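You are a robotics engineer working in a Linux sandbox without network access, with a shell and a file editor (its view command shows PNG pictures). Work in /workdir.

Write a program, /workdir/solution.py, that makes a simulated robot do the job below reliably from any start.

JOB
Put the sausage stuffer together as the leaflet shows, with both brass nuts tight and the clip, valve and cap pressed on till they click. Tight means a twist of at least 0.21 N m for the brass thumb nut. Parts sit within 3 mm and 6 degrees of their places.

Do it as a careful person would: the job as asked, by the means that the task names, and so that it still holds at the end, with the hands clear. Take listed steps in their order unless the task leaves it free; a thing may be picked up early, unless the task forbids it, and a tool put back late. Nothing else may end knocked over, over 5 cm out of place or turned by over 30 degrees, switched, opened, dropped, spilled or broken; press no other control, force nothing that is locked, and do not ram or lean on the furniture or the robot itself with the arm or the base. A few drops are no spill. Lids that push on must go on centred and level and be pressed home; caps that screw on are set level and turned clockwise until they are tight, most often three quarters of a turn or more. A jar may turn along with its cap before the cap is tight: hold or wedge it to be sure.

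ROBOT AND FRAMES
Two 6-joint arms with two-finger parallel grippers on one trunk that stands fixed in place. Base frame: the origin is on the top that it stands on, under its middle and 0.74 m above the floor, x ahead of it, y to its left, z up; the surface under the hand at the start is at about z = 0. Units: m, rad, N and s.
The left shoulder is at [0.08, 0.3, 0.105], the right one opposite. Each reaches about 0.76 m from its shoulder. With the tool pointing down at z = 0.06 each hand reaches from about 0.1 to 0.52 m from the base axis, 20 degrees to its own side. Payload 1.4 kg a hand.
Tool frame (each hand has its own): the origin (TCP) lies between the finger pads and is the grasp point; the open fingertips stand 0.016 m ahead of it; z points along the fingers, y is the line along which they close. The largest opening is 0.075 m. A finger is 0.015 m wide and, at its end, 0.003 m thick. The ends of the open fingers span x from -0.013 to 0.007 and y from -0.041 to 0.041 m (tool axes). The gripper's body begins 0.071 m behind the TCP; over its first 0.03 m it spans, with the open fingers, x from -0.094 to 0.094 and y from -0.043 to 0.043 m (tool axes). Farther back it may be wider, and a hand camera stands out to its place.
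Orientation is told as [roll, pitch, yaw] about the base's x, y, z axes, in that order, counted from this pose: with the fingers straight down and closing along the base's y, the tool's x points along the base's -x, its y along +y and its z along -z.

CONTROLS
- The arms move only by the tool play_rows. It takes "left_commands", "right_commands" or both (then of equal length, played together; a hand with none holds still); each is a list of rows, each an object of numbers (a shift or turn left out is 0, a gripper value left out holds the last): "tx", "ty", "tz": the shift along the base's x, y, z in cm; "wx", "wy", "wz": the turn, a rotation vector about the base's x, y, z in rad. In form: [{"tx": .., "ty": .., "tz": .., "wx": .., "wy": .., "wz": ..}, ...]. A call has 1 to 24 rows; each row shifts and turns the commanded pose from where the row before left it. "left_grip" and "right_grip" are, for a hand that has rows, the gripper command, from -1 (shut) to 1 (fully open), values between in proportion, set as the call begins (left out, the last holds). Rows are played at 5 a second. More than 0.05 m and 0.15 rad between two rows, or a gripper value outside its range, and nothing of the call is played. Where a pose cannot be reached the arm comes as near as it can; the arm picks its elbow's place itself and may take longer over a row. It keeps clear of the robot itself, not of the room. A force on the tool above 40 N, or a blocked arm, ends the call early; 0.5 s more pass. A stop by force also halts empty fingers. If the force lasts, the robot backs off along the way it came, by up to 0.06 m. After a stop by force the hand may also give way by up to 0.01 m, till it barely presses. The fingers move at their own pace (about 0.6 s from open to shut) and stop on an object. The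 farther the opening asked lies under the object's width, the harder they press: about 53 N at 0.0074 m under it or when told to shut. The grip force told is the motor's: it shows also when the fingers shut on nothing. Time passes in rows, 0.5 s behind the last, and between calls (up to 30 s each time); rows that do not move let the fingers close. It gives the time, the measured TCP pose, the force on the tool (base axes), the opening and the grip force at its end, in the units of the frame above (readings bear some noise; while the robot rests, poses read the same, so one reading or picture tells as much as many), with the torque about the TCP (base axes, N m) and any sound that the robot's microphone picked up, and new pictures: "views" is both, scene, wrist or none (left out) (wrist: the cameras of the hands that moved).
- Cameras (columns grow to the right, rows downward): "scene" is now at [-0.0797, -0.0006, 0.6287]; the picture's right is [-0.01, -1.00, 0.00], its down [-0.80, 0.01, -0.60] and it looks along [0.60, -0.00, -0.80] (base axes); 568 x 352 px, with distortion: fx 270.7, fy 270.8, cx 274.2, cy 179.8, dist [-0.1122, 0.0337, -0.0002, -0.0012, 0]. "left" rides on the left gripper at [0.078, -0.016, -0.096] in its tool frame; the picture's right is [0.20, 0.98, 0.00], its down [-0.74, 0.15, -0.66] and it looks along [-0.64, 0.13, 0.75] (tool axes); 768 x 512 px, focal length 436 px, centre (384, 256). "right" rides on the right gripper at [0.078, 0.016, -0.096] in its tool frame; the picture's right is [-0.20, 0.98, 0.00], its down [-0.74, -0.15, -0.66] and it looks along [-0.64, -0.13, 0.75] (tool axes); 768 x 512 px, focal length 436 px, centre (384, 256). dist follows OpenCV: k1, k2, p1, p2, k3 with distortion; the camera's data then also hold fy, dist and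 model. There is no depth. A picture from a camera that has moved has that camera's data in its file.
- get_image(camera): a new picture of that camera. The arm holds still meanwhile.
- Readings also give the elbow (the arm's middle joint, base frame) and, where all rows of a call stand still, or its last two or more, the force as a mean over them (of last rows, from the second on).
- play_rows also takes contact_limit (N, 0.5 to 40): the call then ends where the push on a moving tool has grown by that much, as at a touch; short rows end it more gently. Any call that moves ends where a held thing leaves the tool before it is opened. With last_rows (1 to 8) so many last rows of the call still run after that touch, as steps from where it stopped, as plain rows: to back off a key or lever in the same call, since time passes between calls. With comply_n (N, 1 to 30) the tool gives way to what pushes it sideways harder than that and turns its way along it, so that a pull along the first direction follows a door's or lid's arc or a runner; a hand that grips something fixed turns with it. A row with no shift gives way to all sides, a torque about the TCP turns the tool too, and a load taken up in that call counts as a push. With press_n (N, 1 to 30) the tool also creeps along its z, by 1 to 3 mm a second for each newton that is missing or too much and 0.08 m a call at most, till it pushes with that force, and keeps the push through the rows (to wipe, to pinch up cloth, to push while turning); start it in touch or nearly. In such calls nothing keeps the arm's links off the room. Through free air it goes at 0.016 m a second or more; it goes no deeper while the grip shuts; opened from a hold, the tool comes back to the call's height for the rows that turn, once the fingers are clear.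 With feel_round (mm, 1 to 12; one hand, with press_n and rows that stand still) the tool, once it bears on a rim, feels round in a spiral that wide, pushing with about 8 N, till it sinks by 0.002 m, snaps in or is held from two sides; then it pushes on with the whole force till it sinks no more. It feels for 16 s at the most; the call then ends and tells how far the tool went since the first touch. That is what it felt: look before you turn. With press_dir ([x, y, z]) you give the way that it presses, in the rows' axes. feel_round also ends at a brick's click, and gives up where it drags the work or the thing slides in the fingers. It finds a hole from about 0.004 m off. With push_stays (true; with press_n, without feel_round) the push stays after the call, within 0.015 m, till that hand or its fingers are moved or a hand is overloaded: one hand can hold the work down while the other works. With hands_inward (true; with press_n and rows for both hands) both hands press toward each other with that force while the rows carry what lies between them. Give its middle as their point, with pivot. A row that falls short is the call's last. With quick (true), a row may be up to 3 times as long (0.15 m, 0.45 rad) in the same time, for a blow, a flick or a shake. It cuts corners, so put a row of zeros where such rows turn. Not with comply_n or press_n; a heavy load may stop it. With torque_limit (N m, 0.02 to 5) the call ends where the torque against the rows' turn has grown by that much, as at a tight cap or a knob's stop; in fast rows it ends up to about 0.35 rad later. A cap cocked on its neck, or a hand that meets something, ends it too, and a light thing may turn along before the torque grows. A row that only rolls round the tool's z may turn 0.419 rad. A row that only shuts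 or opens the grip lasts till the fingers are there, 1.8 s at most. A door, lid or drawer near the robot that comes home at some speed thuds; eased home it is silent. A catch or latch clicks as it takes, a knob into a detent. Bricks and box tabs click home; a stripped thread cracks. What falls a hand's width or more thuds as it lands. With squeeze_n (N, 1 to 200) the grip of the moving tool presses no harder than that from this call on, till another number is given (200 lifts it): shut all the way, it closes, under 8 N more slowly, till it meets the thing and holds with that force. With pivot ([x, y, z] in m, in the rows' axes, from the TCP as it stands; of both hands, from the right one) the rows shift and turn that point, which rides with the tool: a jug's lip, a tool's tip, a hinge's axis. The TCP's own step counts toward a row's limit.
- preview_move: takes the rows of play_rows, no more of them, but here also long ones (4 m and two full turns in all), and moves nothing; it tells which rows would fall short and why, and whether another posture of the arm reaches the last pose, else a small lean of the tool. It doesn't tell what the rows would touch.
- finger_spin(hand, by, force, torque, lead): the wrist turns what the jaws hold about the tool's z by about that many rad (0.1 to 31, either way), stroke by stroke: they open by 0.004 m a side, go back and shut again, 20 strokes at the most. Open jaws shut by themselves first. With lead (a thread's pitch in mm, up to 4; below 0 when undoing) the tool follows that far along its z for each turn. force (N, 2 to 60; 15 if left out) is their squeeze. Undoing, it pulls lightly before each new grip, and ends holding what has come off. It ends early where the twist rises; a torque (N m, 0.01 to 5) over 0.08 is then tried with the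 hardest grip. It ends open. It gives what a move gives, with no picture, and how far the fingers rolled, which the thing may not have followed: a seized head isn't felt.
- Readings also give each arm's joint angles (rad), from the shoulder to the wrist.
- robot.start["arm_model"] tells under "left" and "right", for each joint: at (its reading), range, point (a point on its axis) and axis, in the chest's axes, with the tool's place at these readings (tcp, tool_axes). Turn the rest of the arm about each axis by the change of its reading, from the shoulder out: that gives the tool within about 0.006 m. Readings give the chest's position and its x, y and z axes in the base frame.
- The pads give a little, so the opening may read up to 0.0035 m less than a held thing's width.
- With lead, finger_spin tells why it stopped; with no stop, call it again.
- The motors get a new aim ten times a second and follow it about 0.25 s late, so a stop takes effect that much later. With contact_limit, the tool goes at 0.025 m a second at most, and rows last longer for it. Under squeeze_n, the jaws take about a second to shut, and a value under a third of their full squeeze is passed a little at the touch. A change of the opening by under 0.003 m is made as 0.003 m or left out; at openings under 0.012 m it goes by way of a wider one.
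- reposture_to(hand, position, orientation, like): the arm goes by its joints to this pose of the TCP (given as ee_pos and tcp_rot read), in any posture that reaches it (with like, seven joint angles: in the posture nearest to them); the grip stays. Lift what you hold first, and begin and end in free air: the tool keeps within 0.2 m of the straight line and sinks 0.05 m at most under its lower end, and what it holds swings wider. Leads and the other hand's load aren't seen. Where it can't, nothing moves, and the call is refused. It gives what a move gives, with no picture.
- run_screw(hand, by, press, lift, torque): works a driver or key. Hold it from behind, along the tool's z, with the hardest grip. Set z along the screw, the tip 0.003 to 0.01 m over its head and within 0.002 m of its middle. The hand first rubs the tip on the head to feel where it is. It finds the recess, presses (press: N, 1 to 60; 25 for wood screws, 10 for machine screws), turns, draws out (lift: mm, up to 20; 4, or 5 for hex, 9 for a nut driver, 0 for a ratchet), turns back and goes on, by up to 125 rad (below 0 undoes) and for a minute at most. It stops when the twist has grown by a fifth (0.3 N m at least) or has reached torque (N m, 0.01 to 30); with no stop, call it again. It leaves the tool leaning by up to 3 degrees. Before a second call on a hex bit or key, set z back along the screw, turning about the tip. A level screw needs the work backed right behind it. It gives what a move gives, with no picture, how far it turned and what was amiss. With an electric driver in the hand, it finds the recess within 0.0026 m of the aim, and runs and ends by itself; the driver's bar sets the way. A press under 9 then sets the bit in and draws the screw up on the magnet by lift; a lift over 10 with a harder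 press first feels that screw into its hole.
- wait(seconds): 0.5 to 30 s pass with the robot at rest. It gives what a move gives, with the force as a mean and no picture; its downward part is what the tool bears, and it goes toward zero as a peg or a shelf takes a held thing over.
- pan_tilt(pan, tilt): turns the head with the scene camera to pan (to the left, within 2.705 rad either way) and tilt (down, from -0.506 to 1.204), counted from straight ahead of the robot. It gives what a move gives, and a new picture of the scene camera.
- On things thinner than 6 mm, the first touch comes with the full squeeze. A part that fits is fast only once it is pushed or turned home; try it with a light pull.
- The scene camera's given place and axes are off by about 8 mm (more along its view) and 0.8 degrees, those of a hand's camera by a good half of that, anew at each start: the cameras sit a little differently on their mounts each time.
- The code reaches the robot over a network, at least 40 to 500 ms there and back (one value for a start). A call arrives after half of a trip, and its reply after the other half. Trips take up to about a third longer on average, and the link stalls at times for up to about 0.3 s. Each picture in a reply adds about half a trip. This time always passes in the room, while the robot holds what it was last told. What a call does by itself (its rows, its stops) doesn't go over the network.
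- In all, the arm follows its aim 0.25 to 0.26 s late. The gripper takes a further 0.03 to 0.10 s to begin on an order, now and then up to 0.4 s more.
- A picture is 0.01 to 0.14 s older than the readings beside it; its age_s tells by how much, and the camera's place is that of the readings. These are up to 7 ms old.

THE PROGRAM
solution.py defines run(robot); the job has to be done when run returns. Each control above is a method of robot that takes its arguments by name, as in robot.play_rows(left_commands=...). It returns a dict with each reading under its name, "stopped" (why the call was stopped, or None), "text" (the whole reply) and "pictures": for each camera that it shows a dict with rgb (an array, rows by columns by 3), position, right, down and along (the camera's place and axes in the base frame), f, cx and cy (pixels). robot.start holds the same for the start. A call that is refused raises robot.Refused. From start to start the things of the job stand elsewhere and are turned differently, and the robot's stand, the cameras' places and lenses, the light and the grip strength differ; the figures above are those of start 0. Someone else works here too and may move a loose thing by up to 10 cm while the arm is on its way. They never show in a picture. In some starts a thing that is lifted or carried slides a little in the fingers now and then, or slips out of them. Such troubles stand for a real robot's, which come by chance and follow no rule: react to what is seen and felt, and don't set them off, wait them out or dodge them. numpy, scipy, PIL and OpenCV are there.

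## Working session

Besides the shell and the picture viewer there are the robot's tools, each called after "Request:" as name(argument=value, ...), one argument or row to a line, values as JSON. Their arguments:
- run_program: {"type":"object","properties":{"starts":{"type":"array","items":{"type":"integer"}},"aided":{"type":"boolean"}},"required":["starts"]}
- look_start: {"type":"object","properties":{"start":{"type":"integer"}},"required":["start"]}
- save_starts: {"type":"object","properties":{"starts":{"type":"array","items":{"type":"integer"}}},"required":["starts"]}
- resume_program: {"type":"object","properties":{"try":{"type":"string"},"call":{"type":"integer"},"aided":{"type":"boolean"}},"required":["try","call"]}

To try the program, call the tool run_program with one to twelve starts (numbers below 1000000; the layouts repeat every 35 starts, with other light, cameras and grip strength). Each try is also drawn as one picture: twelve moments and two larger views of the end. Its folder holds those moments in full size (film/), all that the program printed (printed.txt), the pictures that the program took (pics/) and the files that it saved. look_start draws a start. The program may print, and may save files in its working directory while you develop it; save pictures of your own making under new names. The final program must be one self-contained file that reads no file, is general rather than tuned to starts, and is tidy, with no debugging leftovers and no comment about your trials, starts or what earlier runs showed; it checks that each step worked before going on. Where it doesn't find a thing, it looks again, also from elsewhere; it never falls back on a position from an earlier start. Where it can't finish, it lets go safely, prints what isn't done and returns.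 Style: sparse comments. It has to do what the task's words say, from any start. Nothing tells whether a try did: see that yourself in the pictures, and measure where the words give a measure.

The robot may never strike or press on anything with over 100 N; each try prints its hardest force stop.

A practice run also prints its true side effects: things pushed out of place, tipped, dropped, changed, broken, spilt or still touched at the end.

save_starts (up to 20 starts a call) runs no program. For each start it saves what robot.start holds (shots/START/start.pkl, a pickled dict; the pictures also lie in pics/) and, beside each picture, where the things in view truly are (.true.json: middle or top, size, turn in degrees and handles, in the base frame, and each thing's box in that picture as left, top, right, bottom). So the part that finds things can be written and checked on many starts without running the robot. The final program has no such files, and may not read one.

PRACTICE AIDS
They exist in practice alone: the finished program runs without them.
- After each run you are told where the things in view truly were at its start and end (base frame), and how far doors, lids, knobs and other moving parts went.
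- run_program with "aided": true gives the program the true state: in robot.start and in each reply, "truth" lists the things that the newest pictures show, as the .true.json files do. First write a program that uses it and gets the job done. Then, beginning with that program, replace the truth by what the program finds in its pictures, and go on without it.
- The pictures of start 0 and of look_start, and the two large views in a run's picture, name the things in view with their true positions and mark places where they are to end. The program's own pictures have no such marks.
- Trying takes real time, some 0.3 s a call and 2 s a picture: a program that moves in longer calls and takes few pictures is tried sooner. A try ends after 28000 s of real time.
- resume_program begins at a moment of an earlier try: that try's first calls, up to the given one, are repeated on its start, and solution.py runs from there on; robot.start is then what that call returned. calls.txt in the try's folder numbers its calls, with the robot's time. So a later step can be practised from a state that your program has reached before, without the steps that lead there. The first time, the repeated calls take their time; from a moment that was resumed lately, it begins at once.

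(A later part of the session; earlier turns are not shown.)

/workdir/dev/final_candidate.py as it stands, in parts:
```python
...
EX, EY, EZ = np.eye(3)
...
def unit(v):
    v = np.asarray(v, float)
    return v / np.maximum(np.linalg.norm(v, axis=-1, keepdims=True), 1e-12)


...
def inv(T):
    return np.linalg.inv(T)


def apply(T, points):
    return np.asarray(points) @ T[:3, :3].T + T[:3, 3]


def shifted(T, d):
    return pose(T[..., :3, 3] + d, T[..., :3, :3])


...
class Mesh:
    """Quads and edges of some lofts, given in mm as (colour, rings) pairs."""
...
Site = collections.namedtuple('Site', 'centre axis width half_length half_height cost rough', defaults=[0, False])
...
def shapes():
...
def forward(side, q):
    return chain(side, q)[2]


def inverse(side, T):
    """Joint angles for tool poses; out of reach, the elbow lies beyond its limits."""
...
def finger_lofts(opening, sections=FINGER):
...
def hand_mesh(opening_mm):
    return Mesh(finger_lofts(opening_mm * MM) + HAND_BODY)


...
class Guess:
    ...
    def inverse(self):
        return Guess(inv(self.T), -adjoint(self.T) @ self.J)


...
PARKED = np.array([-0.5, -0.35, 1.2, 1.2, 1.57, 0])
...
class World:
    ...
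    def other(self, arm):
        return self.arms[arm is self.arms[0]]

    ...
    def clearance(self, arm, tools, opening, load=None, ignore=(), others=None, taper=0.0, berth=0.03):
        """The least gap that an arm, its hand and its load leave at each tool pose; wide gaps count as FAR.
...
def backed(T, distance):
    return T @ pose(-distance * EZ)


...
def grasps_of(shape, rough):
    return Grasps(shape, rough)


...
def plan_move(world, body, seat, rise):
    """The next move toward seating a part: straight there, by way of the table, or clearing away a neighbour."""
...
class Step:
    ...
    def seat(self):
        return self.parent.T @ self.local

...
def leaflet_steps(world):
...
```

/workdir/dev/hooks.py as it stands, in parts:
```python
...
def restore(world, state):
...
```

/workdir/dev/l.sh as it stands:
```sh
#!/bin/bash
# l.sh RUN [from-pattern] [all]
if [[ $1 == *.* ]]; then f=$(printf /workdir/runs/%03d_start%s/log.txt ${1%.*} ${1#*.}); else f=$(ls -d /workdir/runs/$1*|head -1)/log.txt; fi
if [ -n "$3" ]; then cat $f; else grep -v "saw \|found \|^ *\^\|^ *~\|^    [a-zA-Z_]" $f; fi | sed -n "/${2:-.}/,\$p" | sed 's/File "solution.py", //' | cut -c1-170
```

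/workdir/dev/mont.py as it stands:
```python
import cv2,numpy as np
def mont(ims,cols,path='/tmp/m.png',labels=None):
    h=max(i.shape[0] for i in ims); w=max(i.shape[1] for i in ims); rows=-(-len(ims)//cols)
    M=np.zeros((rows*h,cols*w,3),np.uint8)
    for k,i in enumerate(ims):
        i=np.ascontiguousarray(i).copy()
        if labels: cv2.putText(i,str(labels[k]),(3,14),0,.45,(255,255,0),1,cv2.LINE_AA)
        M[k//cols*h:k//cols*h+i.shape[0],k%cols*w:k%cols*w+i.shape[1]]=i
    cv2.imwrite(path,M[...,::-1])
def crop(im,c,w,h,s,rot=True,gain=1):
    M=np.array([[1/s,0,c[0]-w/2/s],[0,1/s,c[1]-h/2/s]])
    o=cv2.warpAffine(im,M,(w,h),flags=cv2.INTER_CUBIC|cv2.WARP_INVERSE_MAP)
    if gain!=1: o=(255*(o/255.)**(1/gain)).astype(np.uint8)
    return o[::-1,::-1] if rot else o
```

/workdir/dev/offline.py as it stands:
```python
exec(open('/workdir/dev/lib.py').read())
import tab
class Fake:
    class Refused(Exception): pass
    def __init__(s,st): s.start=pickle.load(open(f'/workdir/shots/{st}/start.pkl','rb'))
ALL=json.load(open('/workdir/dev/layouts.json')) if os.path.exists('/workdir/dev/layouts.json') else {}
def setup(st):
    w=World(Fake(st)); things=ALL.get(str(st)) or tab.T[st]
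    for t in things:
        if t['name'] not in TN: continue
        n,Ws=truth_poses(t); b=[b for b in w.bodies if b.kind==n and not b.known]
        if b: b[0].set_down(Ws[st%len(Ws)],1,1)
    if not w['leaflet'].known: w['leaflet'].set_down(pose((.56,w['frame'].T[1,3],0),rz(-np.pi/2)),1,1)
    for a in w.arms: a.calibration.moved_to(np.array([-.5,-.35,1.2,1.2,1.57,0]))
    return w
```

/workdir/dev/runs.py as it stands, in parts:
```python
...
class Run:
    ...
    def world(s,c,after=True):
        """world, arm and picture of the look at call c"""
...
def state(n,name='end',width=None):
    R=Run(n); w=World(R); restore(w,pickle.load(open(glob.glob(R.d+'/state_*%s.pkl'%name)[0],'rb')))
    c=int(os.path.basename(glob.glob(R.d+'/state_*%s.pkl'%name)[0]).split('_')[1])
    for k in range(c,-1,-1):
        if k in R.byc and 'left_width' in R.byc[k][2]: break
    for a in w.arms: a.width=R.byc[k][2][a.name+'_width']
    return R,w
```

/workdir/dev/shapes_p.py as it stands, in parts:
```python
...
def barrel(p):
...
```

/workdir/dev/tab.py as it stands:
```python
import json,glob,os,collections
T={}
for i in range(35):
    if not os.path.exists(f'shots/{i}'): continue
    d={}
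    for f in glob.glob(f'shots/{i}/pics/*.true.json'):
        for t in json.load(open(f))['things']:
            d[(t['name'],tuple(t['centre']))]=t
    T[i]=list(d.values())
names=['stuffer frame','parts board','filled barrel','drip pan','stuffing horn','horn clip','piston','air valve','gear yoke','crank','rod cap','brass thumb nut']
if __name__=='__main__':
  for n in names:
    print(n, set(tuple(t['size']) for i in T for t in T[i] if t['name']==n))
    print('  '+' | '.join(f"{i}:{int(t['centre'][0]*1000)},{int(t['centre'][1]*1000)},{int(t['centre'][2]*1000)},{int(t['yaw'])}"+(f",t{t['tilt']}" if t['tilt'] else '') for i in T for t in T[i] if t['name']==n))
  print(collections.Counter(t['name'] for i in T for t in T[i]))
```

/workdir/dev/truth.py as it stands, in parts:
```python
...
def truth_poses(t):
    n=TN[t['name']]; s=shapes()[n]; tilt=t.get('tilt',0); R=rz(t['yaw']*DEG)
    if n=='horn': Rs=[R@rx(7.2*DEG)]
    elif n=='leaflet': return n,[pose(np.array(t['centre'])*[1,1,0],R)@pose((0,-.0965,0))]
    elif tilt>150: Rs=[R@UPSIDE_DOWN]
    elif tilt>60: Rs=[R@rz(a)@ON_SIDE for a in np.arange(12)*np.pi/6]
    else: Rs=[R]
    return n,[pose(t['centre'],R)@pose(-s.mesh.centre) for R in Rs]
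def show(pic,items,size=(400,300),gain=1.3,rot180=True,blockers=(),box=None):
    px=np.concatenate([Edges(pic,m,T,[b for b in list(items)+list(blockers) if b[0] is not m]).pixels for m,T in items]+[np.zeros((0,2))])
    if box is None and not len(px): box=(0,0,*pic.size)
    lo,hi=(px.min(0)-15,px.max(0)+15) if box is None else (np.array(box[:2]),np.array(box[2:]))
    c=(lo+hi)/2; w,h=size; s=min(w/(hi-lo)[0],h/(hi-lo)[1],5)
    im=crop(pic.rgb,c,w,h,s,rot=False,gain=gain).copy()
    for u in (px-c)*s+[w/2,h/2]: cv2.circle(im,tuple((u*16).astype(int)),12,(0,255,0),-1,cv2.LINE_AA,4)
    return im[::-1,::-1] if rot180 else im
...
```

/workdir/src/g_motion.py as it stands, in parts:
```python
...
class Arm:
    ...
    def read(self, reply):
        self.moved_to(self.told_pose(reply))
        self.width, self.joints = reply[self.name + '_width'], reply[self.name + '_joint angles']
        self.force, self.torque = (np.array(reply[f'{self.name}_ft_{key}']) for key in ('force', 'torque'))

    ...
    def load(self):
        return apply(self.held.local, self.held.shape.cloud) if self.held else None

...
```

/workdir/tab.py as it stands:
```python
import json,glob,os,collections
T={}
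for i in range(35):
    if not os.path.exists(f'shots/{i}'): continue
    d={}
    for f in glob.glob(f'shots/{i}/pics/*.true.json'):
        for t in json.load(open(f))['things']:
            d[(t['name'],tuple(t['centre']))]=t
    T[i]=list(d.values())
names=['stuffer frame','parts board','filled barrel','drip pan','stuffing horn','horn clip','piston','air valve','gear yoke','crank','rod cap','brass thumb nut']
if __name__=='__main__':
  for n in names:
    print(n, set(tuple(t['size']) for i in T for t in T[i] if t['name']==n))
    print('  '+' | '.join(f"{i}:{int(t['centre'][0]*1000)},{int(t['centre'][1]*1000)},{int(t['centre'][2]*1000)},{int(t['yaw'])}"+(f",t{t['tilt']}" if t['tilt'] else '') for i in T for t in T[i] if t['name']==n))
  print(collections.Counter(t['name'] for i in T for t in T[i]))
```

```bash
cd /workdir && ls dev shots | head -120 | tr '\n' ' '; cat dev/lib.py | head -60; cat > /tmp/a.py <<'EOF'
exec(open('/workdir/dev/runs.py').read())
out={}
for d in glob.glob('/workdir/runs/04[1-5]_start*'):
    n=int(d.split('start')[1])
    f=glob.glob(d+'/state_*barrel.pkl')
    if not f: continue
    try:
        R,w=state('%d.%d'%(int(os.path.basename(d)[:3]),n),'barrel')
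    except Exception as e: continue
    T=w['frame'].T
    out.setdefault(n%35,[]).append((n,*np.round(T[:2,3],3),round(np.degrees(np.arctan2(T[1,0],T[0,0])))))
for k in sorted(out): print(k,[tuple(float(x) for x in t) for t in out[k]])
EOF
python3 /tmp/a.py
```

```text
dev: ba.py barred.py base0.py c.py cands.py colours.py crop.py cshow.py cstat.py det.py detshow.py dim.py eng.py feas.py final_candidate.py finals.py fit_fingers.py fit_frame.py fit_kin.py fit_parts.py fitfk.py guardfit.py head.py hooks.py ins.py j.py l.sh lib.py loose.py maps.py mont.py o.py offline.py old params.json params_log.json probes.py py.py replay.py runs.py shapes_p.py slide.py stall.py sub.py t.py tab.py truth.py undef.py upsets.py valve.py views.py x_bias.py x_drop.py x_guard.py x_stiff.py  shots: 0 1 10 11 12 13 14 15 16 17 18 19 2 20 21 22 23 24 25 26 27 29 3 30 31 32 33 34 4 5 6 7 8 9 import sys,os,pickle,json,glob,time
os.environ.setdefault('OMP_NUM_THREADS','1'); os.environ.setdefault('OPENBLAS_NUM_THREADS','1')
for f in sorted(glob.glob('/workdir/src/*.py')): exec(compile(open(f).read(),f,'exec'))
sys.path.insert(0,'/workdir/dev')
from mont import *
np.set_printoptions(linewidth=200,suppress=True,precision=2)
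exec(open('/workdir/dev/truth.py').read())
def note(*a): pass
0 [(385.0, 0.426, 0.09, -2.0), (420.0, 0.428, 0.092, -2.0)]
1 [(386.0, 0.448, 0.066, -85.0), (421.0, 0.447, 0.067, -84.0)]
2 [(387.0, 0.417, 0.139, -89.0), (422.0, 0.418, 0.139, -89.0)]
3 [(388.0, 0.464, 0.055, -92.0)]
4 [(389.0, 0.441, -0.007, -94.0)]
5 [(390.0, 0.431, -0.045, -90.0)]
6 [(391.0, 0.416, 0.17, -83.0)]
7 [(392.0, 0.408, 0.039, -89.0)]
8 [(393.0, 0.428, 0.154, -86.0)]
9 [(394.0, 0.443, -0.033, -90.0)]
10 [(395.0, 0.417, -0.052, -90.0)]
12 [(362.0, 0.39, 0.057, -89.0)]
16 [(366.0, 0.446, 0.247, -95.0)]
22 [(372.0, 0.452, 0.25, -94.0)]
23 [(373.0, 0.426, 0.051, -90.0)]
27 [(377.0, 0.25, 0.012, -166.0)]
29 [(379.0, 0.429, 0.163, -91.0)]
30 [(380.0, 0.41, 0.147, -81.0), (415.0, 0.409, 0.146, -81.0)]
32 [(382.0, 0.453, -0.058, -87.0)]
34 [(384.0, 0.383, 0.173, -84.0)]
```

```bash
cd /workdir && cat dev/feas.py; cat dev/truth.py; cat > /tmp/a.py <<'EOF'
exec(open('/workdir/dev/runs.py').read())
for n in range(35):
    fs=glob.glob('/workdir/shots/%d/pics/*scene*.true.json'%n)+glob.glob('/workdir/shots/%d/*scene*.true.json'%n)
    if not fs: continue
    j=json.load(open(fs[0])); j=j if isinstance(j,list) else j.get('things',j)
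    for t in j:
        if t['name']=='stuffer frame':
            T=truth_poses(t)[1][0]; print(n,np.round(T[:2,3],3),round(np.degrees(np.arctan2(T[1,0],T[0,0]))),end=' | ')
EOF
python3 /tmp/a.py
```

```text
exec(open('/workdir/dev/offline.py').read())
for st in map(int,sys.argv[1:]):
    if st==28: continue
    w=setup(st); out=[]; t0=time.time()
    for s in leaflet_steps(w):
        b=s.body; txt=s.name.split()[-1][:4]; t1=time.time()
        if not b.known: txt+='?'
        else:
          for hop in range(4):
            m=plan_move(w,b,s.seat,s.rise)
            if m is None: txt+=':FAIL'; break
            txt+=':'+('' if m.body is b else m.body.kind+'-')+m.hold.arm.name[0].upper()+'%d'%(np.degrees(np.arccos(-m.hold.tool[2,2]))+.5)
            if m.stopover is None: break
            m.body.set_down(m.stopover,1,1); txt+='>'
        if time.time()-t1>8: txt+='(%ds)'%(time.time()-t1)
        out.append(txt); b.put(Guess(s.seat),spread(1,1),s.parent); b.known=b.fitted=True
    print(st,' '.join(out),'%.0fs'%(time.time()-t0),flush=True)
TN={'stuffer frame':'frame','parts board':'board','filled barrel':'barrel','drip pan':'pan','stuffing horn':'horn','horn clip':'clip','piston':'piston','air valve':'valve','gear yoke':'yoke','crank':'crank','rod cap':'cap','brass thumb nut':'nut','toothed rod':'rod','leaflet':'leaflet'}
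def truth_poses(t):
    n=TN[t['name']]; s=shapes()[n]; tilt=t.get('tilt',0); R=rz(t['yaw']*DEG)
    if n=='horn': Rs=[R@rx(7.2*DEG)]
    elif n=='leaflet': return n,[pose(np.array(t['centre'])*[1,1,0],R)@pose((0,-.0965,0))]
    elif tilt>150: Rs=[R@UPSIDE_DOWN]
    elif tilt>60: Rs=[R@rz(a)@ON_SIDE for a in np.arange(12)*np.pi/6]
    else: Rs=[R]
    return n,[pose(t['centre'],R)@pose(-s.mesh.centre) for R in Rs]
def show(pic,items,size=(400,300),gain=1.3,rot180=True,blockers=(),box=None):
    px=np.concatenate([Edges(pic,m,T,[b for b in list(items)+list(blockers) if b[0] is not m]).pixels for m,T in items]+[np.zeros((0,2))])
    if box is None and not len(px): box=(0,0,*pic.size)
    lo,hi=(px.min(0)-15,px.max(0)+15) if box is None else (np.array(box[:2]),np.array(box[2:]))
    c=(lo+hi)/2; w,h=size; s=min(w/(hi-lo)[0],h/(hi-lo)[1],5)
    im=crop(pic.rgb,c,w,h,s,rot=False,gain=gain).copy()
    for u in (px-c)*s+[w/2,h/2]: cv2.circle(im,tuple((u*16).astype(int)),12,(0,255,0),-1,cv2.LINE_AA,4)
    return im[::-1,::-1] if rot180 else im
def why(w,arm,T,opening,ignore=()):
    balls=np.r_[placed_balls(T,hand_balls(round(opening/MM))),link_balls(arm.side,inverse(arm.side,T))[2:]]
    d={'floor':(balls[:,2]-balls[:,3]).min()}
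    for b in w.bodies:
        if b.known and b not in ignore:
            g=b.shape.distance(apply(inv(b.T),balls[:,:3]))-balls[:,3]; d[b.kind+str(w.bodies.index(b))]=g.min()
    k=sorted(d,key=d.get)[:2]; return ' '.join('%s %.1f'%(n,d[n]/MM) for n in k)+' all %.1f'%(w.clearance(arm,T[None],opening,ignore=ignore)[0]/MM)
COL={RED:(190,50,40),STEEL:(170,170,175),MEAT:(200,110,100),WHITE:(240,240,240),BLUE:(50,90,220),BRASS:(200,160,40),BLACK:(60,60,60),WOOD:(210,170,110),PAPER:(230,230,230),HOLE:(20,20,20)}
def render(items,eye,at,size=(500,400),f=700):
    z=unit(np.subtract(at,eye)); x=unit(np.cross(z,EZ+1e-3*EX)); C=inv(pose(eye,np.c_[x,np.cross(z,x),z]))
    im=np.full((size[1],size[0],3),120,np.uint8); zb=np.full(size[::-1],9.)
    for m,T in items:
        M=C@T; q=apply(M,m.quads); n=m.normals@M[:3,:3].T
        for Q,N,c in zip(q,n,m.colours):
            if (Q[:,2]<.02).any() or N@Q[0]>=0: continue
            px=Q[:,:2]/Q[:,2:]*f+np.array(size)/2; lo=np.clip(np.floor(px.min(0)).astype(int),0,size); hi=np.clip(np.ceil(px.max(0)).astype(int)+1,0,size)
            if (hi<=lo).any(): continue
            mk=np.zeros((hi-lo)[::-1],np.uint8); cv2.fillConvexPoly(mk,((px-lo)*8).round().astype(np.int32),1,8,3)
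            yy,xx=np.nonzero(mk); yy+=lo[1]; xx+=lo[0]
            d=(N@Q[0])/np.minimum(N[0]*(xx-size[0]/2)/f+N[1]*(yy-size[1]/2)/f+N[2],-1e-6); k=d<zb[yy,xx]
            zb[yy[k],xx[k]]=d[k]; im[yy[k],xx[k]]=np.array(COL[c])*(.55+.45*abs(N@unit((.3,-.6,-.7))))
    return im
def scene(w): return [(b.shape.mesh,b.T) for b in w.bodies if b.known]
0 [0.43 0.09] -2 | 1 [0.46 0.07] -85 | 2 [0.42 0.14] -90 | 3 [0.46 0.06] -92 | 4 [ 0.44 -0.  ] -94 | 5 [ 0.43 -0.05] -90 | 6 [0.42 0.17] -83 | 7 [0.4  0.04] -89 | 8 [0.43 0.15] -86 | 9 [ 0.45 -0.04] -91 | 10 [ 0.42 -0.05] -90 | 11 [0.43 0.05] -90 | 12 [0.39 0.06] -89 | 13 [0.4  0.16] -95 | 14 [ 0.32 -0.07] 92 | 15 [0.41 0.08] -108 | 16 [0.45 0.25] -95 | 17 [0.44 0.02] -91 | 18 [ 0.46 -0.03] -98 | 19 [0.41 0.04] -93 | 20 [0.4  0.04] -90 | 21 [ 0.43 -0.04] -93 | 22 [0.46 0.26] -93 | 23 [0.42 0.05] -90 | 24 [0.38 0.14] -93 | 25 [0.43 0.05] -96 | 26 [0.39 0.25] -87 | 27 [0.26 0.01] -166 | 29 [0.43 0.17] -90 | 30 [0.41 0.15] -81 | 31 [0.45 0.  ] -93 | 32 [ 0.44 -0.06] -87 | 33 [0.43 0.03] -89 | 34 [0.39 0.18] -82 | 
```

```bash
cd /workdir && cat dev/offline.py; cat > /tmp/a.py <<'EOF'
exec(open('/workdir/dev/runs.py').read())
shapes()['crank'].sites+= [Site((70,-40.35,0),EY,49.3,4,4,2.5),Site((48,-17.7,0),EY,4.2,8,6.4,0.5)]
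R,w=state('45.420','crank')
steps=leaflet_steps(w); st=steps[-1]; b=st.body
g=grasps_of(b.shape,False)
for arm in w.arms:
    tools=st.seat@g.poses
    st3=np.stack([tools,shifted(tools,st.rise),backed(tools,0.04)],1)
    room=arm.calibration.room(inverse(arm.side,st3)).min(-1)
    ok=np.flatnonzero((room>-0.05)&np.array([s.centre[0]!=33 and s.width!=20.6 for s in g.sites]))
    for k in ok:
        gaps={}
        for o in w.known:
            if o is b: continue
            gap=w.clearance(arm,np.array([tools[k]]),g.widths[k]+0.003,ignore=[x for x in w.bodies if x is not o],others=[forward(-arm.side,PARKED)],taper=30)[0]
            if gap<0.006: gaps[o.kind]=round(gap*1000,1)
        print(arm.name,g.widths[k],np.round(tools[k,:3,2],2),np.round(g.poses[k,:3,3]*1000,1),'room %.3f'%room[k],gaps,'cost %.1f'%g.costs[k])
m=plan_move(w,b,st.seat,st.rise); print(m.hold.arm.name,m.hold.site,m.stopover is None)
EOF
python3 /tmp/a.py 2>&1 | sed 's/np.float64//g' | head -80
```

```text
exec(open('/workdir/dev/lib.py').read())
import tab
class Fake:
    class Refused(Exception): pass
    def __init__(s,st): s.start=pickle.load(open(f'/workdir/shots/{st}/start.pkl','rb'))
ALL=json.load(open('/workdir/dev/layouts.json')) if os.path.exists('/workdir/dev/layouts.json') else {}
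def setup(st):
    w=World(Fake(st)); things=ALL.get(str(st)) or tab.T[st]
    for t in things:
        if t['name'] not in TN: continue
        n,Ws=truth_poses(t); b=[b for b in w.bodies if b.kind==n and not b.known]
        if b: b[0].set_down(Ws[st%len(Ws)],1,1)
    if not w['leaflet'].known: w['leaflet'].set_down(pose((.56,w['frame'].T[1,3],0),rz(-np.pi/2)),1,1)
    for a in w.arms: a.calibration.moved_to(np.array([-.5,-.35,1.2,1.2,1.57,0]))
    return w
left 0.0493 [ 0.94 -0.04 -0.34] [ 55.1 -40.4   8.6] room 0.838 {'yoke': (0.9), 'rod': (2.7), 'cap': (1.5)} cost 6.6
left 0.0493 [ 0.86 -0.04 -0.5 ] [ 63.2 -40.4  -1.8] room 0.818 {'yoke': (0.9), 'rod': (4.8), 'cap': (4.2)} cost 4.0
left 0.0493 [ 0.86 -0.04 -0.5 ] [ 59.7 -40.4   0.2] room 0.825 {'yoke': (0.9), 'rod': (4.0), 'cap': (3.3)} cost 4.0
left 0.0493 [ 0.86 -0.04 -0.5 ] [ 57.1 -40.4   1.7] room 0.830 {'yoke': (1.8), 'rod': (3.2), 'cap': (2.8)} cost 4.2
left 0.0493 [ 0.86 -0.04 -0.5 ] [ 54.9 -40.4   2.9] room 0.834 {'yoke': (1.8), 'rod': (3.2), 'cap': (2.0)} cost 4.6
left 0.0493 [ 0.86 -0.04 -0.5 ] [ 52.8 -40.4   4.2] room 0.838 {'yoke': (2.5), 'rod': (3.3), 'cap': (2.3)} cost 6.5
left 0.0493 [ 0.86 -0.04 -0.5 ] [ 65.2 -40.4   1.6] room 0.795 {'yoke': (1.8), 'rod': (4.8), 'cap': (4.5)} cost 4.0
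left 0.0493 [ 0.86 -0.04 -0.5 ] [ 61.7 -40.4   3.6] room 0.802 {'yoke': (2.0), 'rod': (4.0), 'cap': (3.5)} cost 4.0
left 0.0493 [ 0.86 -0.04 -0.5 ] [ 59.1 -40.4   5.1] room 0.807 {'yoke': (2.5), 'rod': (4.0), 'cap': (3.3)} cost 4.1
left 0.0493 [ 0.86 -0.04 -0.5 ] [ 56.9 -40.4   6.4] room 0.811 {'yoke': (2.5), 'rod': (3.2), 'cap': (2.7)} cost 4.2
left 0.0493 [ 0.86 -0.04 -0.5 ] [ 54.8 -40.4   7.6] room 0.815 {'yoke': (3.5), 'rod': (3.2), 'cap': (1.9)} cost 6.1
left 0.0493 [ 0.86 -0.04 -0.5 ] [ 67.2 -40.4   5.1] room 0.771 {'yoke': (2.5), 'rod': (5.6), 'cap': (4.1)} cost 4.0
left 0.0493 [ 0.86 -0.04 -0.5 ] [ 63.7 -40.4   7.1] room 0.778 {'yoke': (3.1), 'rod': (4.8), 'cap': (3.2)} cost 4.0
left 0.0493 [ 0.86 -0.04 -0.5 ] [ 61.1 -40.4   8.6] room 0.783 {'yoke': (3.5), 'rod': (4.0), 'cap': (2.6)} cost 4.2
left 0.0493 [ 0.86 -0.04 -0.5 ] [ 58.9 -40.4   9.8] room 0.788 {'yoke': (3.5), 'rod': (4.0), 'cap': (2.0)} cost 4.6
left 0.0493 [ 0.86 -0.04 -0.5 ] [ 56.8 -40.4  11.1] room 0.792 {'yoke': (4.5), 'rod': (3.2), 'cap': (2.0)} cost 6.1
left 0.0493 [ 0.76 -0.03 -0.64] [ 63.  -40.4  -0.6] room 0.482 {'yoke': (3.5), 'rod': (5.6), 'cap': (4.3)} cost 3.6
left 0.0493 [ 0.76 -0.03 -0.64] [ 59.9 -40.4   2. ] room 0.487 {'yoke': (4.5), 'rod': (4.8), 'cap': (3.4)} cost 3.6
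left 0.0493 [ 0.76 -0.03 -0.64] [ 57.6 -40.4   3.9] room 0.489 {'yoke': (4.5), 'rod': (4.8), 'cap': (2.7)} cost 3.7
left 0.0493 [ 0.76 -0.03 -0.64] [ 55.7 -40.4   5.5] room 0.491 {'yoke': (5.6), 'rod': (4.8), 'cap': (2.7)} cost 4.2
left 0.0493 [ 0.76 -0.03 -0.64] [ 53.8 -40.4   7.1] room 0.494 {'yoke': (5.6), 'rod': (4.0), 'cap': (2.0)} cost 5.8
left 0.0493 [ 0.76 -0.03 -0.64] [ 65.5 -40.4   2.4] room 0.447 {'yoke': (4.6), 'cap': (4.8)} cost 3.5
left 0.0493 [ 0.76 -0.03 -0.64] [ 62.5 -40.4   5. ] room 0.451 {'yoke': (5.6), 'rod': (5.6), 'cap': (4.1)} cost 3.6
left 0.0493 [ 0.76 -0.03 -0.64] [ 60.2 -40.4   6.9] room 0.454 {'yoke': (5.6), 'rod': (4.8), 'cap': (3.3)} cost 3.6
left 0.0493 [ 0.76 -0.03 -0.64] [ 58.2 -40.4   8.6] room 0.456 {'rod': (4.8), 'cap': (3.3)} cost 3.8
left 0.0493 [ 0.76 -0.03 -0.64] [ 56.3 -40.4  10.2] room 0.459 {'rod': (4.8), 'cap': (2.7)} cost 5.4
left 0.0493 [ 0.76 -0.03 -0.64] [ 68.1 -40.4   5.5] room 0.410 {'yoke': (5.9), 'cap': (5.6)} cost 3.6
left 0.0493 [ 0.76 -0.03 -0.64] [ 65.  -40.4   8.1] room 0.414 {'rod': (5.7), 'cap': (4.8)} cost 3.6
left 0.0493 [ 0.76 -0.03 -0.64] [ 62.7 -40.4  10. ] room 0.417 {'rod': (5.6), 'cap': (4.1)} cost 3.7
left 0.0493 [ 0.76 -0.03 -0.64] [ 60.8 -40.4  11.6] room 0.420 {'rod': (5.6), 'cap': (3.3)} cost 4.3
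left 0.0493 [ 0.76 -0.03 -0.64] [ 58.9 -40.4  13.2] room 0.422 {'rod': (4.8), 'cap': (3.3)} cost 5.6
left 0.004200000000000001 [ 0.86 -0.04 -0.5 ] [ 39.1 -17.7   8.6] room 0.944 {'frame': (5.1), 'yoke': (2.2), 'rod': (-1.5), 'cap': (-2.0), 'nut': (3.1)} cost 2.1
left 0.004200000000000001 [ 0.86 -0.04 -0.5 ] [ 36.9 -17.7   9.8] room 0.941 {'frame': (5.1), 'yoke': (2.2), 'rod': (-2.2), 'cap': (-1.9), 'nut': (3.1)} cost 2.1
left 0.004200000000000001 [ 0.86 -0.04 -0.5 ] [ 34.8 -17.7  11.1] room 0.938 {'frame': (5.7), 'yoke': (3.0), 'rod': (-2.1), 'cap': (-2.4), 'nut': (3.1)} cost 2.3
left 0.004200000000000001 [ 0.76 -0.03 -0.64] [ 41.  -17.7  -0.6] room 0.728 {'frame': (5.7), 'yoke': (2.2), 'rod': (-1.3), 'cap': (-1.4), 'nut': (3.1)} cost 1.6
left 0.004200000000000001 [ 0.76 -0.03 -0.64] [ 37.9 -17.7   2. ] room 0.730 {'frame': (5.7), 'yoke': (3.5), 'rod': (-2.2), 'cap': (-1.2), 'nut': (3.2)} cost 1.6
left 0.004200000000000001 [ 0.76 -0.03 -0.64] [ 35.6 -17.7   3.9] room 0.731 {'frame': (5.8), 'yoke': (3.5), 'rod': (-1.9), 'cap': (-1.9), 'nut': (3.4)} cost 1.6
left 0.004200000000000001 [ 0.76 -0.03 -0.64] [ 33.7 -17.7   5.5] room 0.732 {'frame': (6.0), 'yoke': (4.7), 'rod': (-1.8), 'cap': (-2.0), 'nut': (3.6)} cost 1.7
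left 0.004200000000000001 [ 0.76 -0.03 -0.64] [ 31.8 -17.7   7.1] room 0.733 {'frame': (6.0), 'yoke': (4.7), 'rod': (-1.5), 'cap': (-1.6), 'nut': (3.7)} cost 1.7
left 0.004200000000000001 [ 0.76 -0.03 -0.64] [ 40.5 -17.7   5. ] room 0.703 {'frame': (5.9), 'yoke': (4.7), 'rod': (-1.4), 'cap': (-1.3), 'nut': (3.5)} cost 1.6
left 0.004200000000000001 [ 0.76 -0.03 -0.64] [ 38.2 -17.7   6.9] room 0.704 {'frame': (5.9), 'yoke': (4.7), 'rod': (-2.2), 'cap': (-1.1), 'nut': (3.5)} cost 1.6
left 0.004200000000000001 [ 0.76 -0.03 -0.64] [ 36.2 -17.7   8.6] room 0.705 {'frame': (5.9), 'yoke': (5.9), 'rod': (-1.8), 'cap': (-1.7), 'nut': (3.7)} cost 1.7
left 0.004200000000000001 [ 0.76 -0.03 -0.64] [ 34.3 -17.7  10.2] room 0.706 {'yoke': (5.9), 'rod': (-2.0), 'cap': (-2.1), 'nut': (4.0)} cost 1.7
left 0.004200000000000001 [ 0.76 -0.03 -0.64] [ 40.7 -17.7  10. ] room 0.676 {'yoke': (5.9), 'rod': (-1.4), 'cap': (-2.1), 'nut': (3.9)} cost 1.6
left 0.004200000000000001 [ 0.76 -0.03 -0.64] [ 38.8 -17.7  11.6] room 0.677 {'rod': (-2.0), 'cap': (-2.0), 'nut': (3.9)} cost 1.7
left 0.004200000000000001 [ 0.76 -0.03 -0.64] [ 36.9 -17.7  13.2] room 0.678 {'rod': (-2.0), 'cap': (-1.9), 'nut': (4.2)} cost 2.0
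left 0.004200000000000001 [ 0.64 -0.03 -0.77] [ 41.  -17.7   0.6] room 0.353 {'yoke': (5.9), 'rod': (-1.3), 'cap': (-1.4), 'nut': (5.6)} cost 1.2
left 0.004200000000000001 [ 0.64 -0.03 -0.77] [ 38.4 -17.7   3.7] room 0.350 {'yoke': (5.9), 'rod': (-2.0), 'cap': (-1.5)} cost 1.2
left 0.004200000000000001 [ 0.64 -0.03 -0.77] [ 36.5 -17.7   6. ] room 0.347 {'rod': (-1.5), 'cap': (-2.1)} cost 1.3
left 0.004200000000000001 [ 0.64 -0.03 -0.77] [ 34.8 -17.7   7.9] room 0.345 {'rod': (-1.0), 'cap': (-1.9)} cost 1.3
left 0.004200000000000001 [ 0.64 -0.03 -0.77] [ 33.2 -17.7   9.8] room 0.342 {'rod': (-1.5), 'cap': (-1.5)} cost 1.5
left 0.004200000000000001 [ 0.64 -0.03 -0.77] [ 39.5 -17.7   8.5] room 0.302 {'rod': (-0.6), 'cap': (-1.2)} cost 1.3
left 0.004200000000000001 [ 0.64 -0.03 -0.77] [ 37.9 -17.7  10.5] room 0.299 {'rod': (0.0), 'cap': (-1.7)} cost 1.3
left 0.004200000000000001 [ 0.64 -0.03 -0.77] [ 36.3 -17.7  12.4] room 0.296 {'rod': (-0.5), 'cap': (-2.1)} cost 1.4
left 0.004200000000000001 [ 0.64 -0.03 -0.77] [ 41.  -17.7  13. ] room 0.249 {'rod': (0.3), 'cap': (-2.0)} cost 1.3
left 0.004200000000000001 [ 0.64 -0.03 -0.77] [ 39.4 -17.7  15. ] room 0.246 {'rod': (0.4), 'cap': (-2.0)} cost 1.8
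right 0.0493 [ 0.94 -0.04 -0.34] [ 55.1 -40.4   8.6] room 0.660 {'yoke': (0.9), 'rod': (2.7), 'cap': (1.5)} cost 6.6
right 0.0493 [ 0.86 -0.04 -0.5 ] [ 63.2 -40.4  -1.8] room 0.787 {'yoke': (0.9), 'rod': (4.8), 'cap': (4.2)} cost 4.0
right 0.0493 [ 0.86 -0.04 -0.5 ] [ 59.7 -40.4   0.2] room 0.782 {'yoke': (0.9), 'rod': (4.0), 'cap': (3.3)} cost 4.0
right 0.0493 [ 0.86 -0.04 -0.5 ] [ 57.1 -40.4   1.7] room 0.778 {'yoke': (1.8), 'rod': (3.2), 'cap': (2.8)} cost 4.2
right 0.0493 [ 0.86 -0.04 -0.5 ] [ 54.9 -40.4   2.9] room 0.776 {'yoke': (1.8), 'rod': (3.2), 'cap': (2.0)} cost 4.6
right 0.0493 [ 0.86 -0.04 -0.5 ] [ 52.8 -40.4   4.2] room 0.773 {'yoke': (2.5), 'rod': (3.3), 'cap': (2.3)} cost 6.5
right 0.0493 [ 0.86 -0.04 -0.5 ] [ 65.2 -40.4   1.6] room 0.789 {'yoke': (1.8), 'rod': (4.8), 'cap': (4.5)} cost 4.0
right 0.0493 [ 0.86 -0.04 -0.5 ] [ 61.7 -40.4   3.6] room 0.785 {'yoke': (2.0), 'rod': (4.0), 'cap': (3.5)} cost 4.0
right 0.0493 [ 0.86 -0.04 -0.5 ] [ 59.1 -40.4   5.1] room 0.781 {'yoke': (2.5), 'rod': (4.0), 'cap': (3.3)} cost 4.1
right 0.0493 [ 0.86 -0.04 -0.5 ] [ 56.9 -40.4   6.4] room 0.778 {'yoke': (2.5), 'rod': (3.2), 'cap': (2.7)} cost 4.2
right 0.0493 [ 0.86 -0.04 -0.5 ] [ 54.8 -40.4   7.6] room 0.775 {'yoke': (3.5), 'rod': (3.2), 'cap': (1.9)} cost 6.1
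right 0.0493 [ 0.86 -0.04 -0.5 ] [ 67.2 -40.4   5.1] room 0.792 {'yoke': (2.5), 'rod': (5.6), 'cap': (4.1)} cost 4.0
right 0.0493 [ 0.86 -0.04 -0.5 ] [ 63.7 -40.4   7.1] room 0.787 {'yoke': (3.1), 'rod': (4.8), 'cap': (3.2)} cost 4.0
right 0.0493 [ 0.86 -0.04 -0.5 ] [ 61.1 -40.4   8.6] room 0.784 {'yoke': (3.5), 'rod': (4.0), 'cap': (2.6)} cost 4.2
right 0.0493 [ 0.86 -0.04 -0.5 ] [ 58.9 -40.4   9.8] room 0.781 {'yoke': (3.5), 'rod': (4.0), 'cap': (2.0)} cost 4.6
right 0.0493 [ 0.86 -0.04 -0.5 ] [ 56.8 -40.4  11.1] room 0.778 {'yoke': (4.5), 'rod': (3.2), 'cap': (2.0)} cost 6.1
right 0.0493 [ 0.76 -0.03 -0.64] [ 63.  -40.4  -0.6] room 0.573 {'yoke': (3.5), 'rod': (5.6), 'cap': (4.3)} cost 3.6
right 0.0493 [ 0.76 -0.03 -0.64] [ 59.9 -40.4   2. ] room 0.575 {'yoke': (4.5), 'rod': (4.8), 'cap': (3.4)} cost 3.6
right 0.0493 [ 0.76 -0.03 -0.64] [ 57.6 -40.4   3.9] room 0.576 {'yoke': (4.5), 'rod': (4.8), 'cap': (2.7)} cost 3.7
right 0.0493 [ 0.76 -0.03 -0.64] [ 55.7 -40.4   5.5] room 0.575 {'yoke': (5.6), 'rod': (4.8), 'cap': (2.7)} cost 4.2
right 0.0493 [ 0.76 -0.03 -0.64] [ 53.8 -40.4   7.1] room 0.573 {'yoke': (5.6), 'rod': (4.0), 'cap': (2.0)} cost 5.8
right 0.0493 [ 0.76 -0.03 -0.64] [ 65.5 -40.4   2.4] room 0.541 {'yoke': (4.6), 'cap': (4.8)} cost 3.5
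right 0.0493 [ 0.76 -0.03 -0.64] [ 62.5 -40.4   5. ] room 0.544 {'yoke': (5.6), 'rod': (5.6), 'cap': (4.1)} cost 3.6
right 0.0493 [ 0.76 -0.03 -0.64] [ 60.2 -40.4   6.9] room 0.544 {'yoke': (5.6), 'rod': (4.8), 'cap': (3.3)} cost 3.6
```

```bash
cd /workdir && python3 /tmp/a.py | tail -1; cat dev/o.py; dev/l.sh 45.421 "= crank" | head -40
```

```text
right Site(centre=(70, -40.35, 0), axis=array([0., 1., 0.]), width=49.3, half_length=4, half_height=4, cost=2.5, rough=False) True
exec(open('/workdir/dev/runs.py').read())
R=Run(sys.argv[1]); ims=[]; lab=[]
for a in sys.argv[2:]:
    c,*k=a.split(':'); k=k[0].split(',') if k else None; plain=c.endswith('p'); full=c.endswith('f'); c=int(c.rstrip('pf'))
    ims.append(R.overlay(c,k,(640,430),full=full,plain=plain)); lab.append(a)
mont(ims,min(3,len(ims)) if len(ims)!=4 else 2,labels=lab)
#1008 1749s ===== crank
#1009 1749s move crank right False 
#1020 1767s pick crank [-0.4 -0.1 0.2 | -0.1 -0.0 -0.2] opening 30.60
#1022 1771s pick crank [-0.2 -0.1 0.2 | -0.1 -0.0 -0.2] opening 30.60
#1024 1774s at grasp [ 0.12 -0.26  0.1 ]
#1025 1775s width 19.60 20.60
#1041 1798s look crank [-2.0 -56.4 0.7 | -0.1 0.1 0.6]
#1045 1805s look crank [0.7 -30.5 -2.4 | 0.1 -0.1 -0.3]
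#1048 1810s look crank [-0.1 -26.0 2.5 | 0.3 0.3 -0.3]
#1051 1816s look crank [0.4 -20.2 0.5 | -0.5 0.1 -0.0]
#1051 1816s probe in by 3.80
#1054 1822s look crank [0.1 -0.5 -0.6 | -1.1 0.1 0.5]
#1054 1822s slid 0.46
#1058 1829s look crank [0.1 -0.3 -0.2 | -0.1 4.2 0.1]
```

```bash
cd /workdir && cat > /tmp/b.py <<'EOF'
exec(open('/workdir/dev/runs.py').read())
R=Run('45.421'); ims=[]
cs=[c for c in R.looks if R.looks[c][1]=='left' and c>850]
print(cs)
for c in cs[-9::3][:2]+[cs[-3],cs[-12]]:
    w,arm,pic=R.world(c); o=w.other(arm); V=inv(arm.camera.T)
    ims.append(show(pic,[(hand_mesh(o.gap_mm),V@o.T)],(760,500),1.6,False,[],(0,0,*pic.size)))
mont(ims,2)
EOF
python3 /tmp/b.py
```

```text
[916, 918, 923, 929, 935, 939, 942, 945, 949, 953, 986, 990, 993, 996, 999, 1004, 1008, 1041, 1045, 1048, 1051, 1054, 1058]
```

View /tmp/m.png

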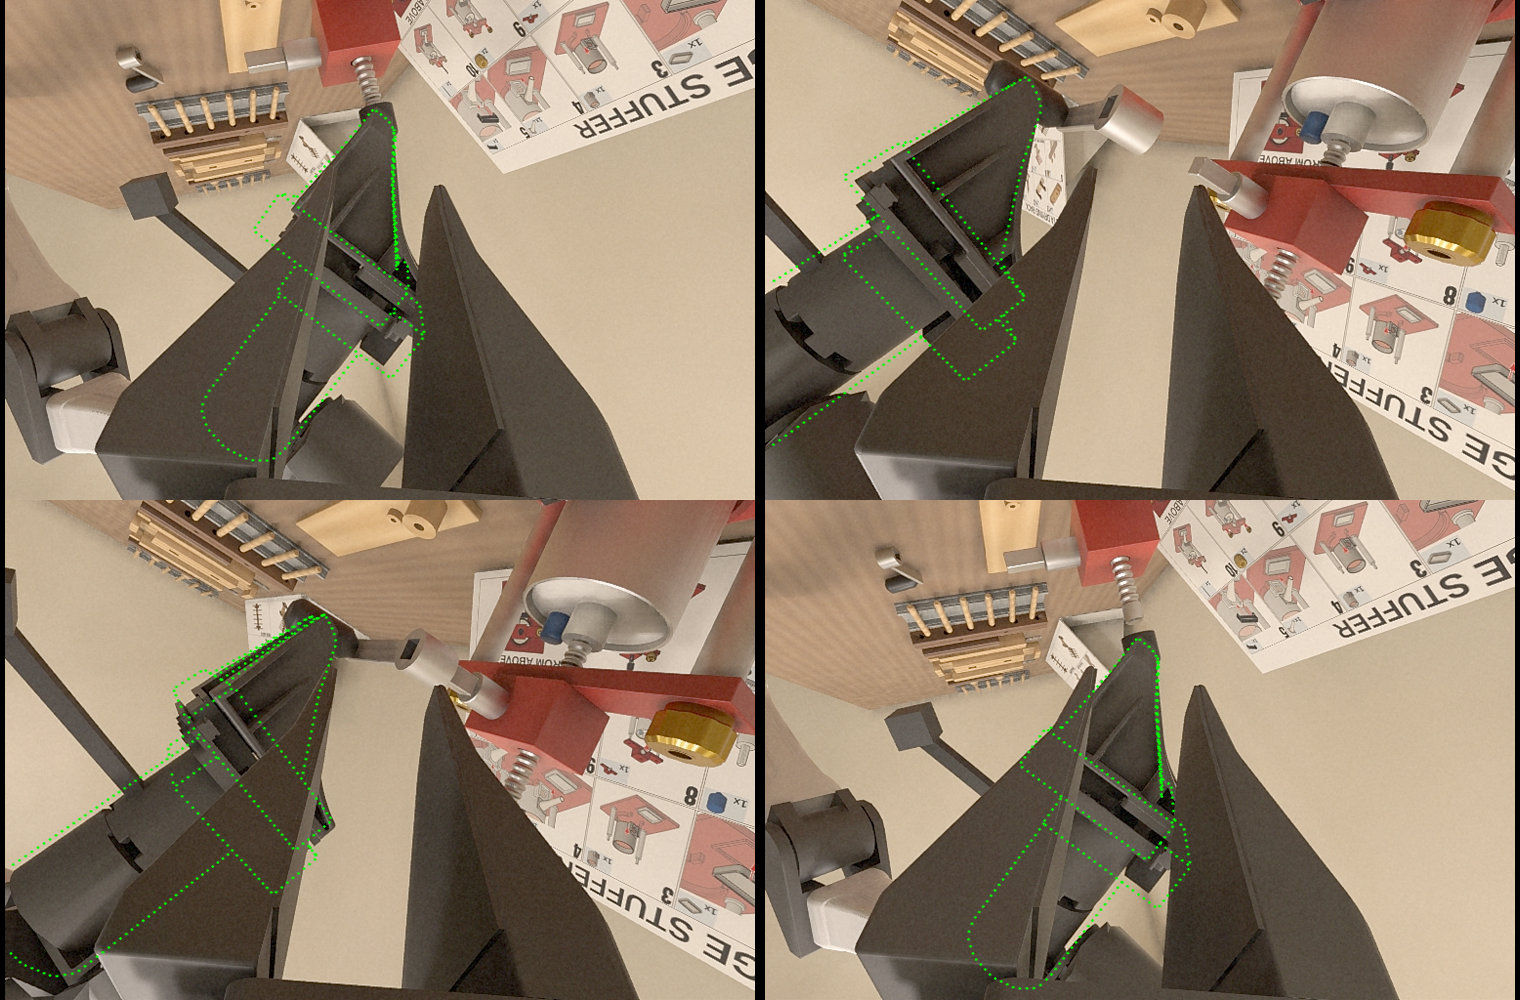

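```bash
cd /workdir && cat > /tmp/b.py <<'EOF'
exec(open('/workdir/dev/runs.py').read())
ims=[];lab=[]
for run in ('45.421','45.392','45.389','45.415'):
    R=Run(run); best=[]
    for c in R.looks:
        st=R.looks[c]
        if c<200: continue
        r=R.byc[c][2]
        if st[1]+'_x' in r: pass
        best.append(c)
    sc=[]
    for c in best[::4]:
        w=World(R); restore(w,pickle.loads(pickle.dumps(dict(R.looks[c][4],P=R.looks[c][4]['P'].astype(float)))))
        arm=w.arms[R.looks[c][1]=='right']; o=w.other(arm)
        if not o.held: continue
        M=inv(arm.camera.T)@o.T
        p=apply(M,np.array([-0.045,0,-0.04]))
        if p[2]<0.05: continue
        uv=p[:2]/p[2]
        if abs(uv[0])<0.75 and -0.55<uv[1]<-0.15: sc.append((abs(unit(p)@M[:3,1]),c))
    sc.sort(reverse=True)
    for s,c in sc[:1]+sc[3:4]:
        w,arm,pic=R.world(c); o=w.other(arm); V=inv(arm.camera.T)
        p=apply(V@o.T,np.array([-0.03,0,-0.035])); uv=p[:2]/p[2]*pic.f+np.array(pic.size)/2; r=0.07/p[2]*pic.f
        ims.append(show(pic,[(Mesh(finger_lofts(o.width)),V@o.T)],(450,450),2.2,False,[],(*(uv-r),*(uv+r)))); lab.append('%s %d %.2f'%(run,c,s))
mont(ims,4,labels=lab)
EOF
python3 /tmp/b.py
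```

```text
Traceback (most recent call last):
  File "/tmp/b.py", line 13, in <module>
    w=World(R); restore(w,pickle.loads(pickle.dumps(dict(R.looks[c][4],P=R.looks[c][4]['P'].astype(float)))))
                                                                         ^^^^^^^^^^^^^^^^^^^^^^^^^
AttributeError: 'NoneType' object has no attribute 'astype'
```

View /tmp/m.png

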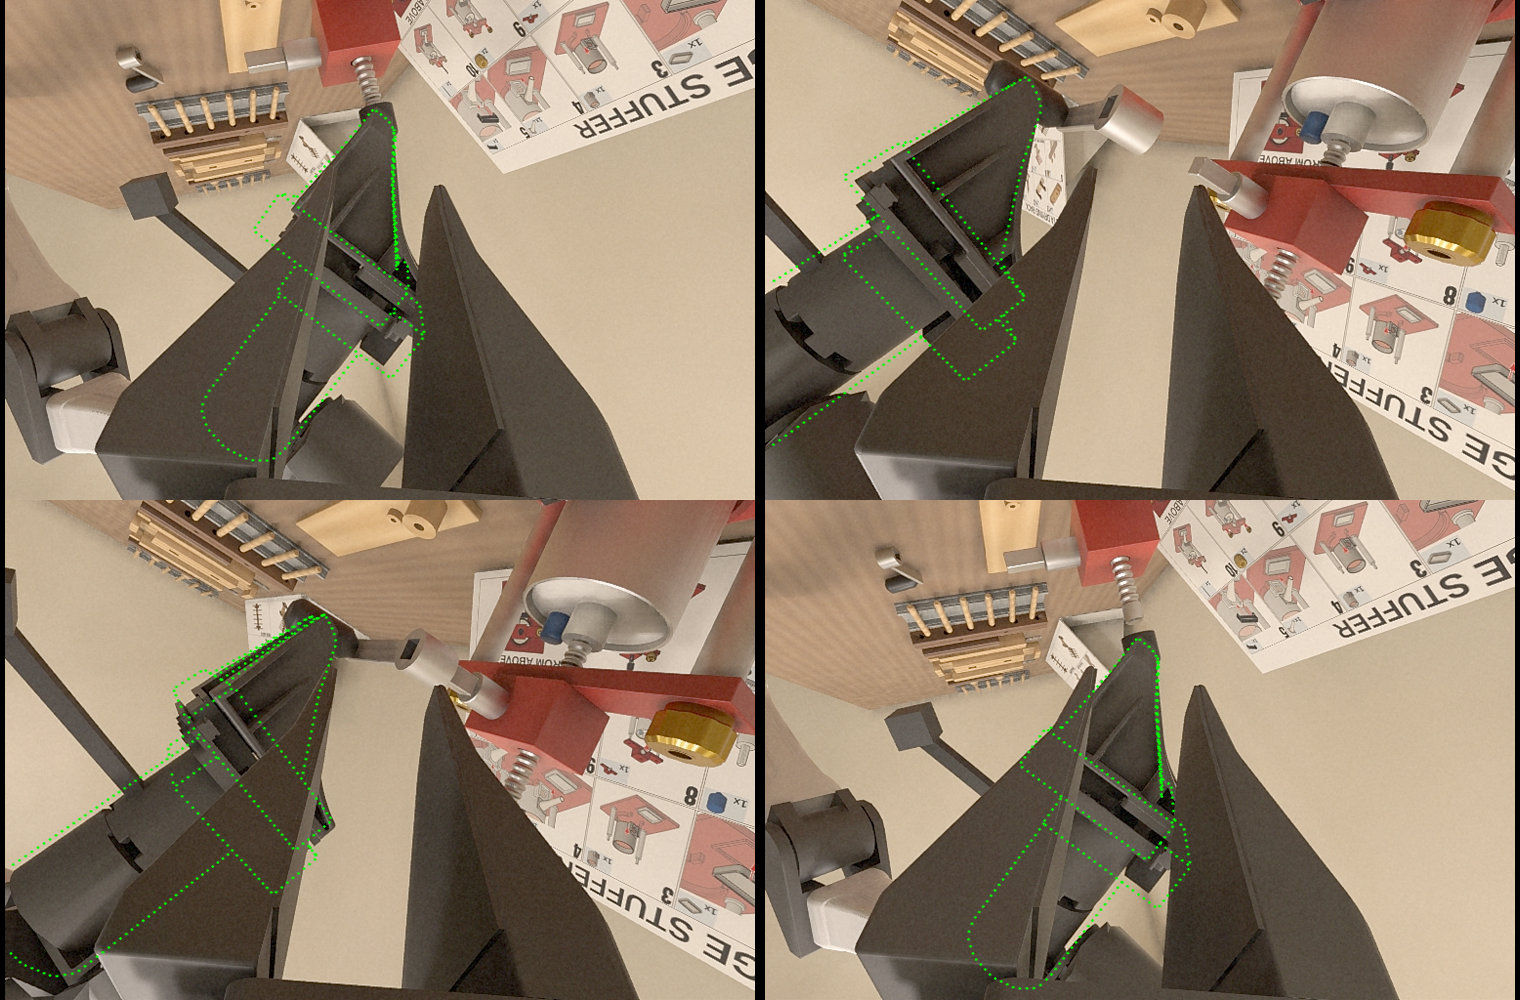

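```bash
cd /workdir && sed -i "s/P=R.looks\[c\]\[4\]\['P'\]/P=R.looks[c][3]['P']/" /tmp/b.py && python3 /tmp/b.py && echo ok
```

```text
ok
```

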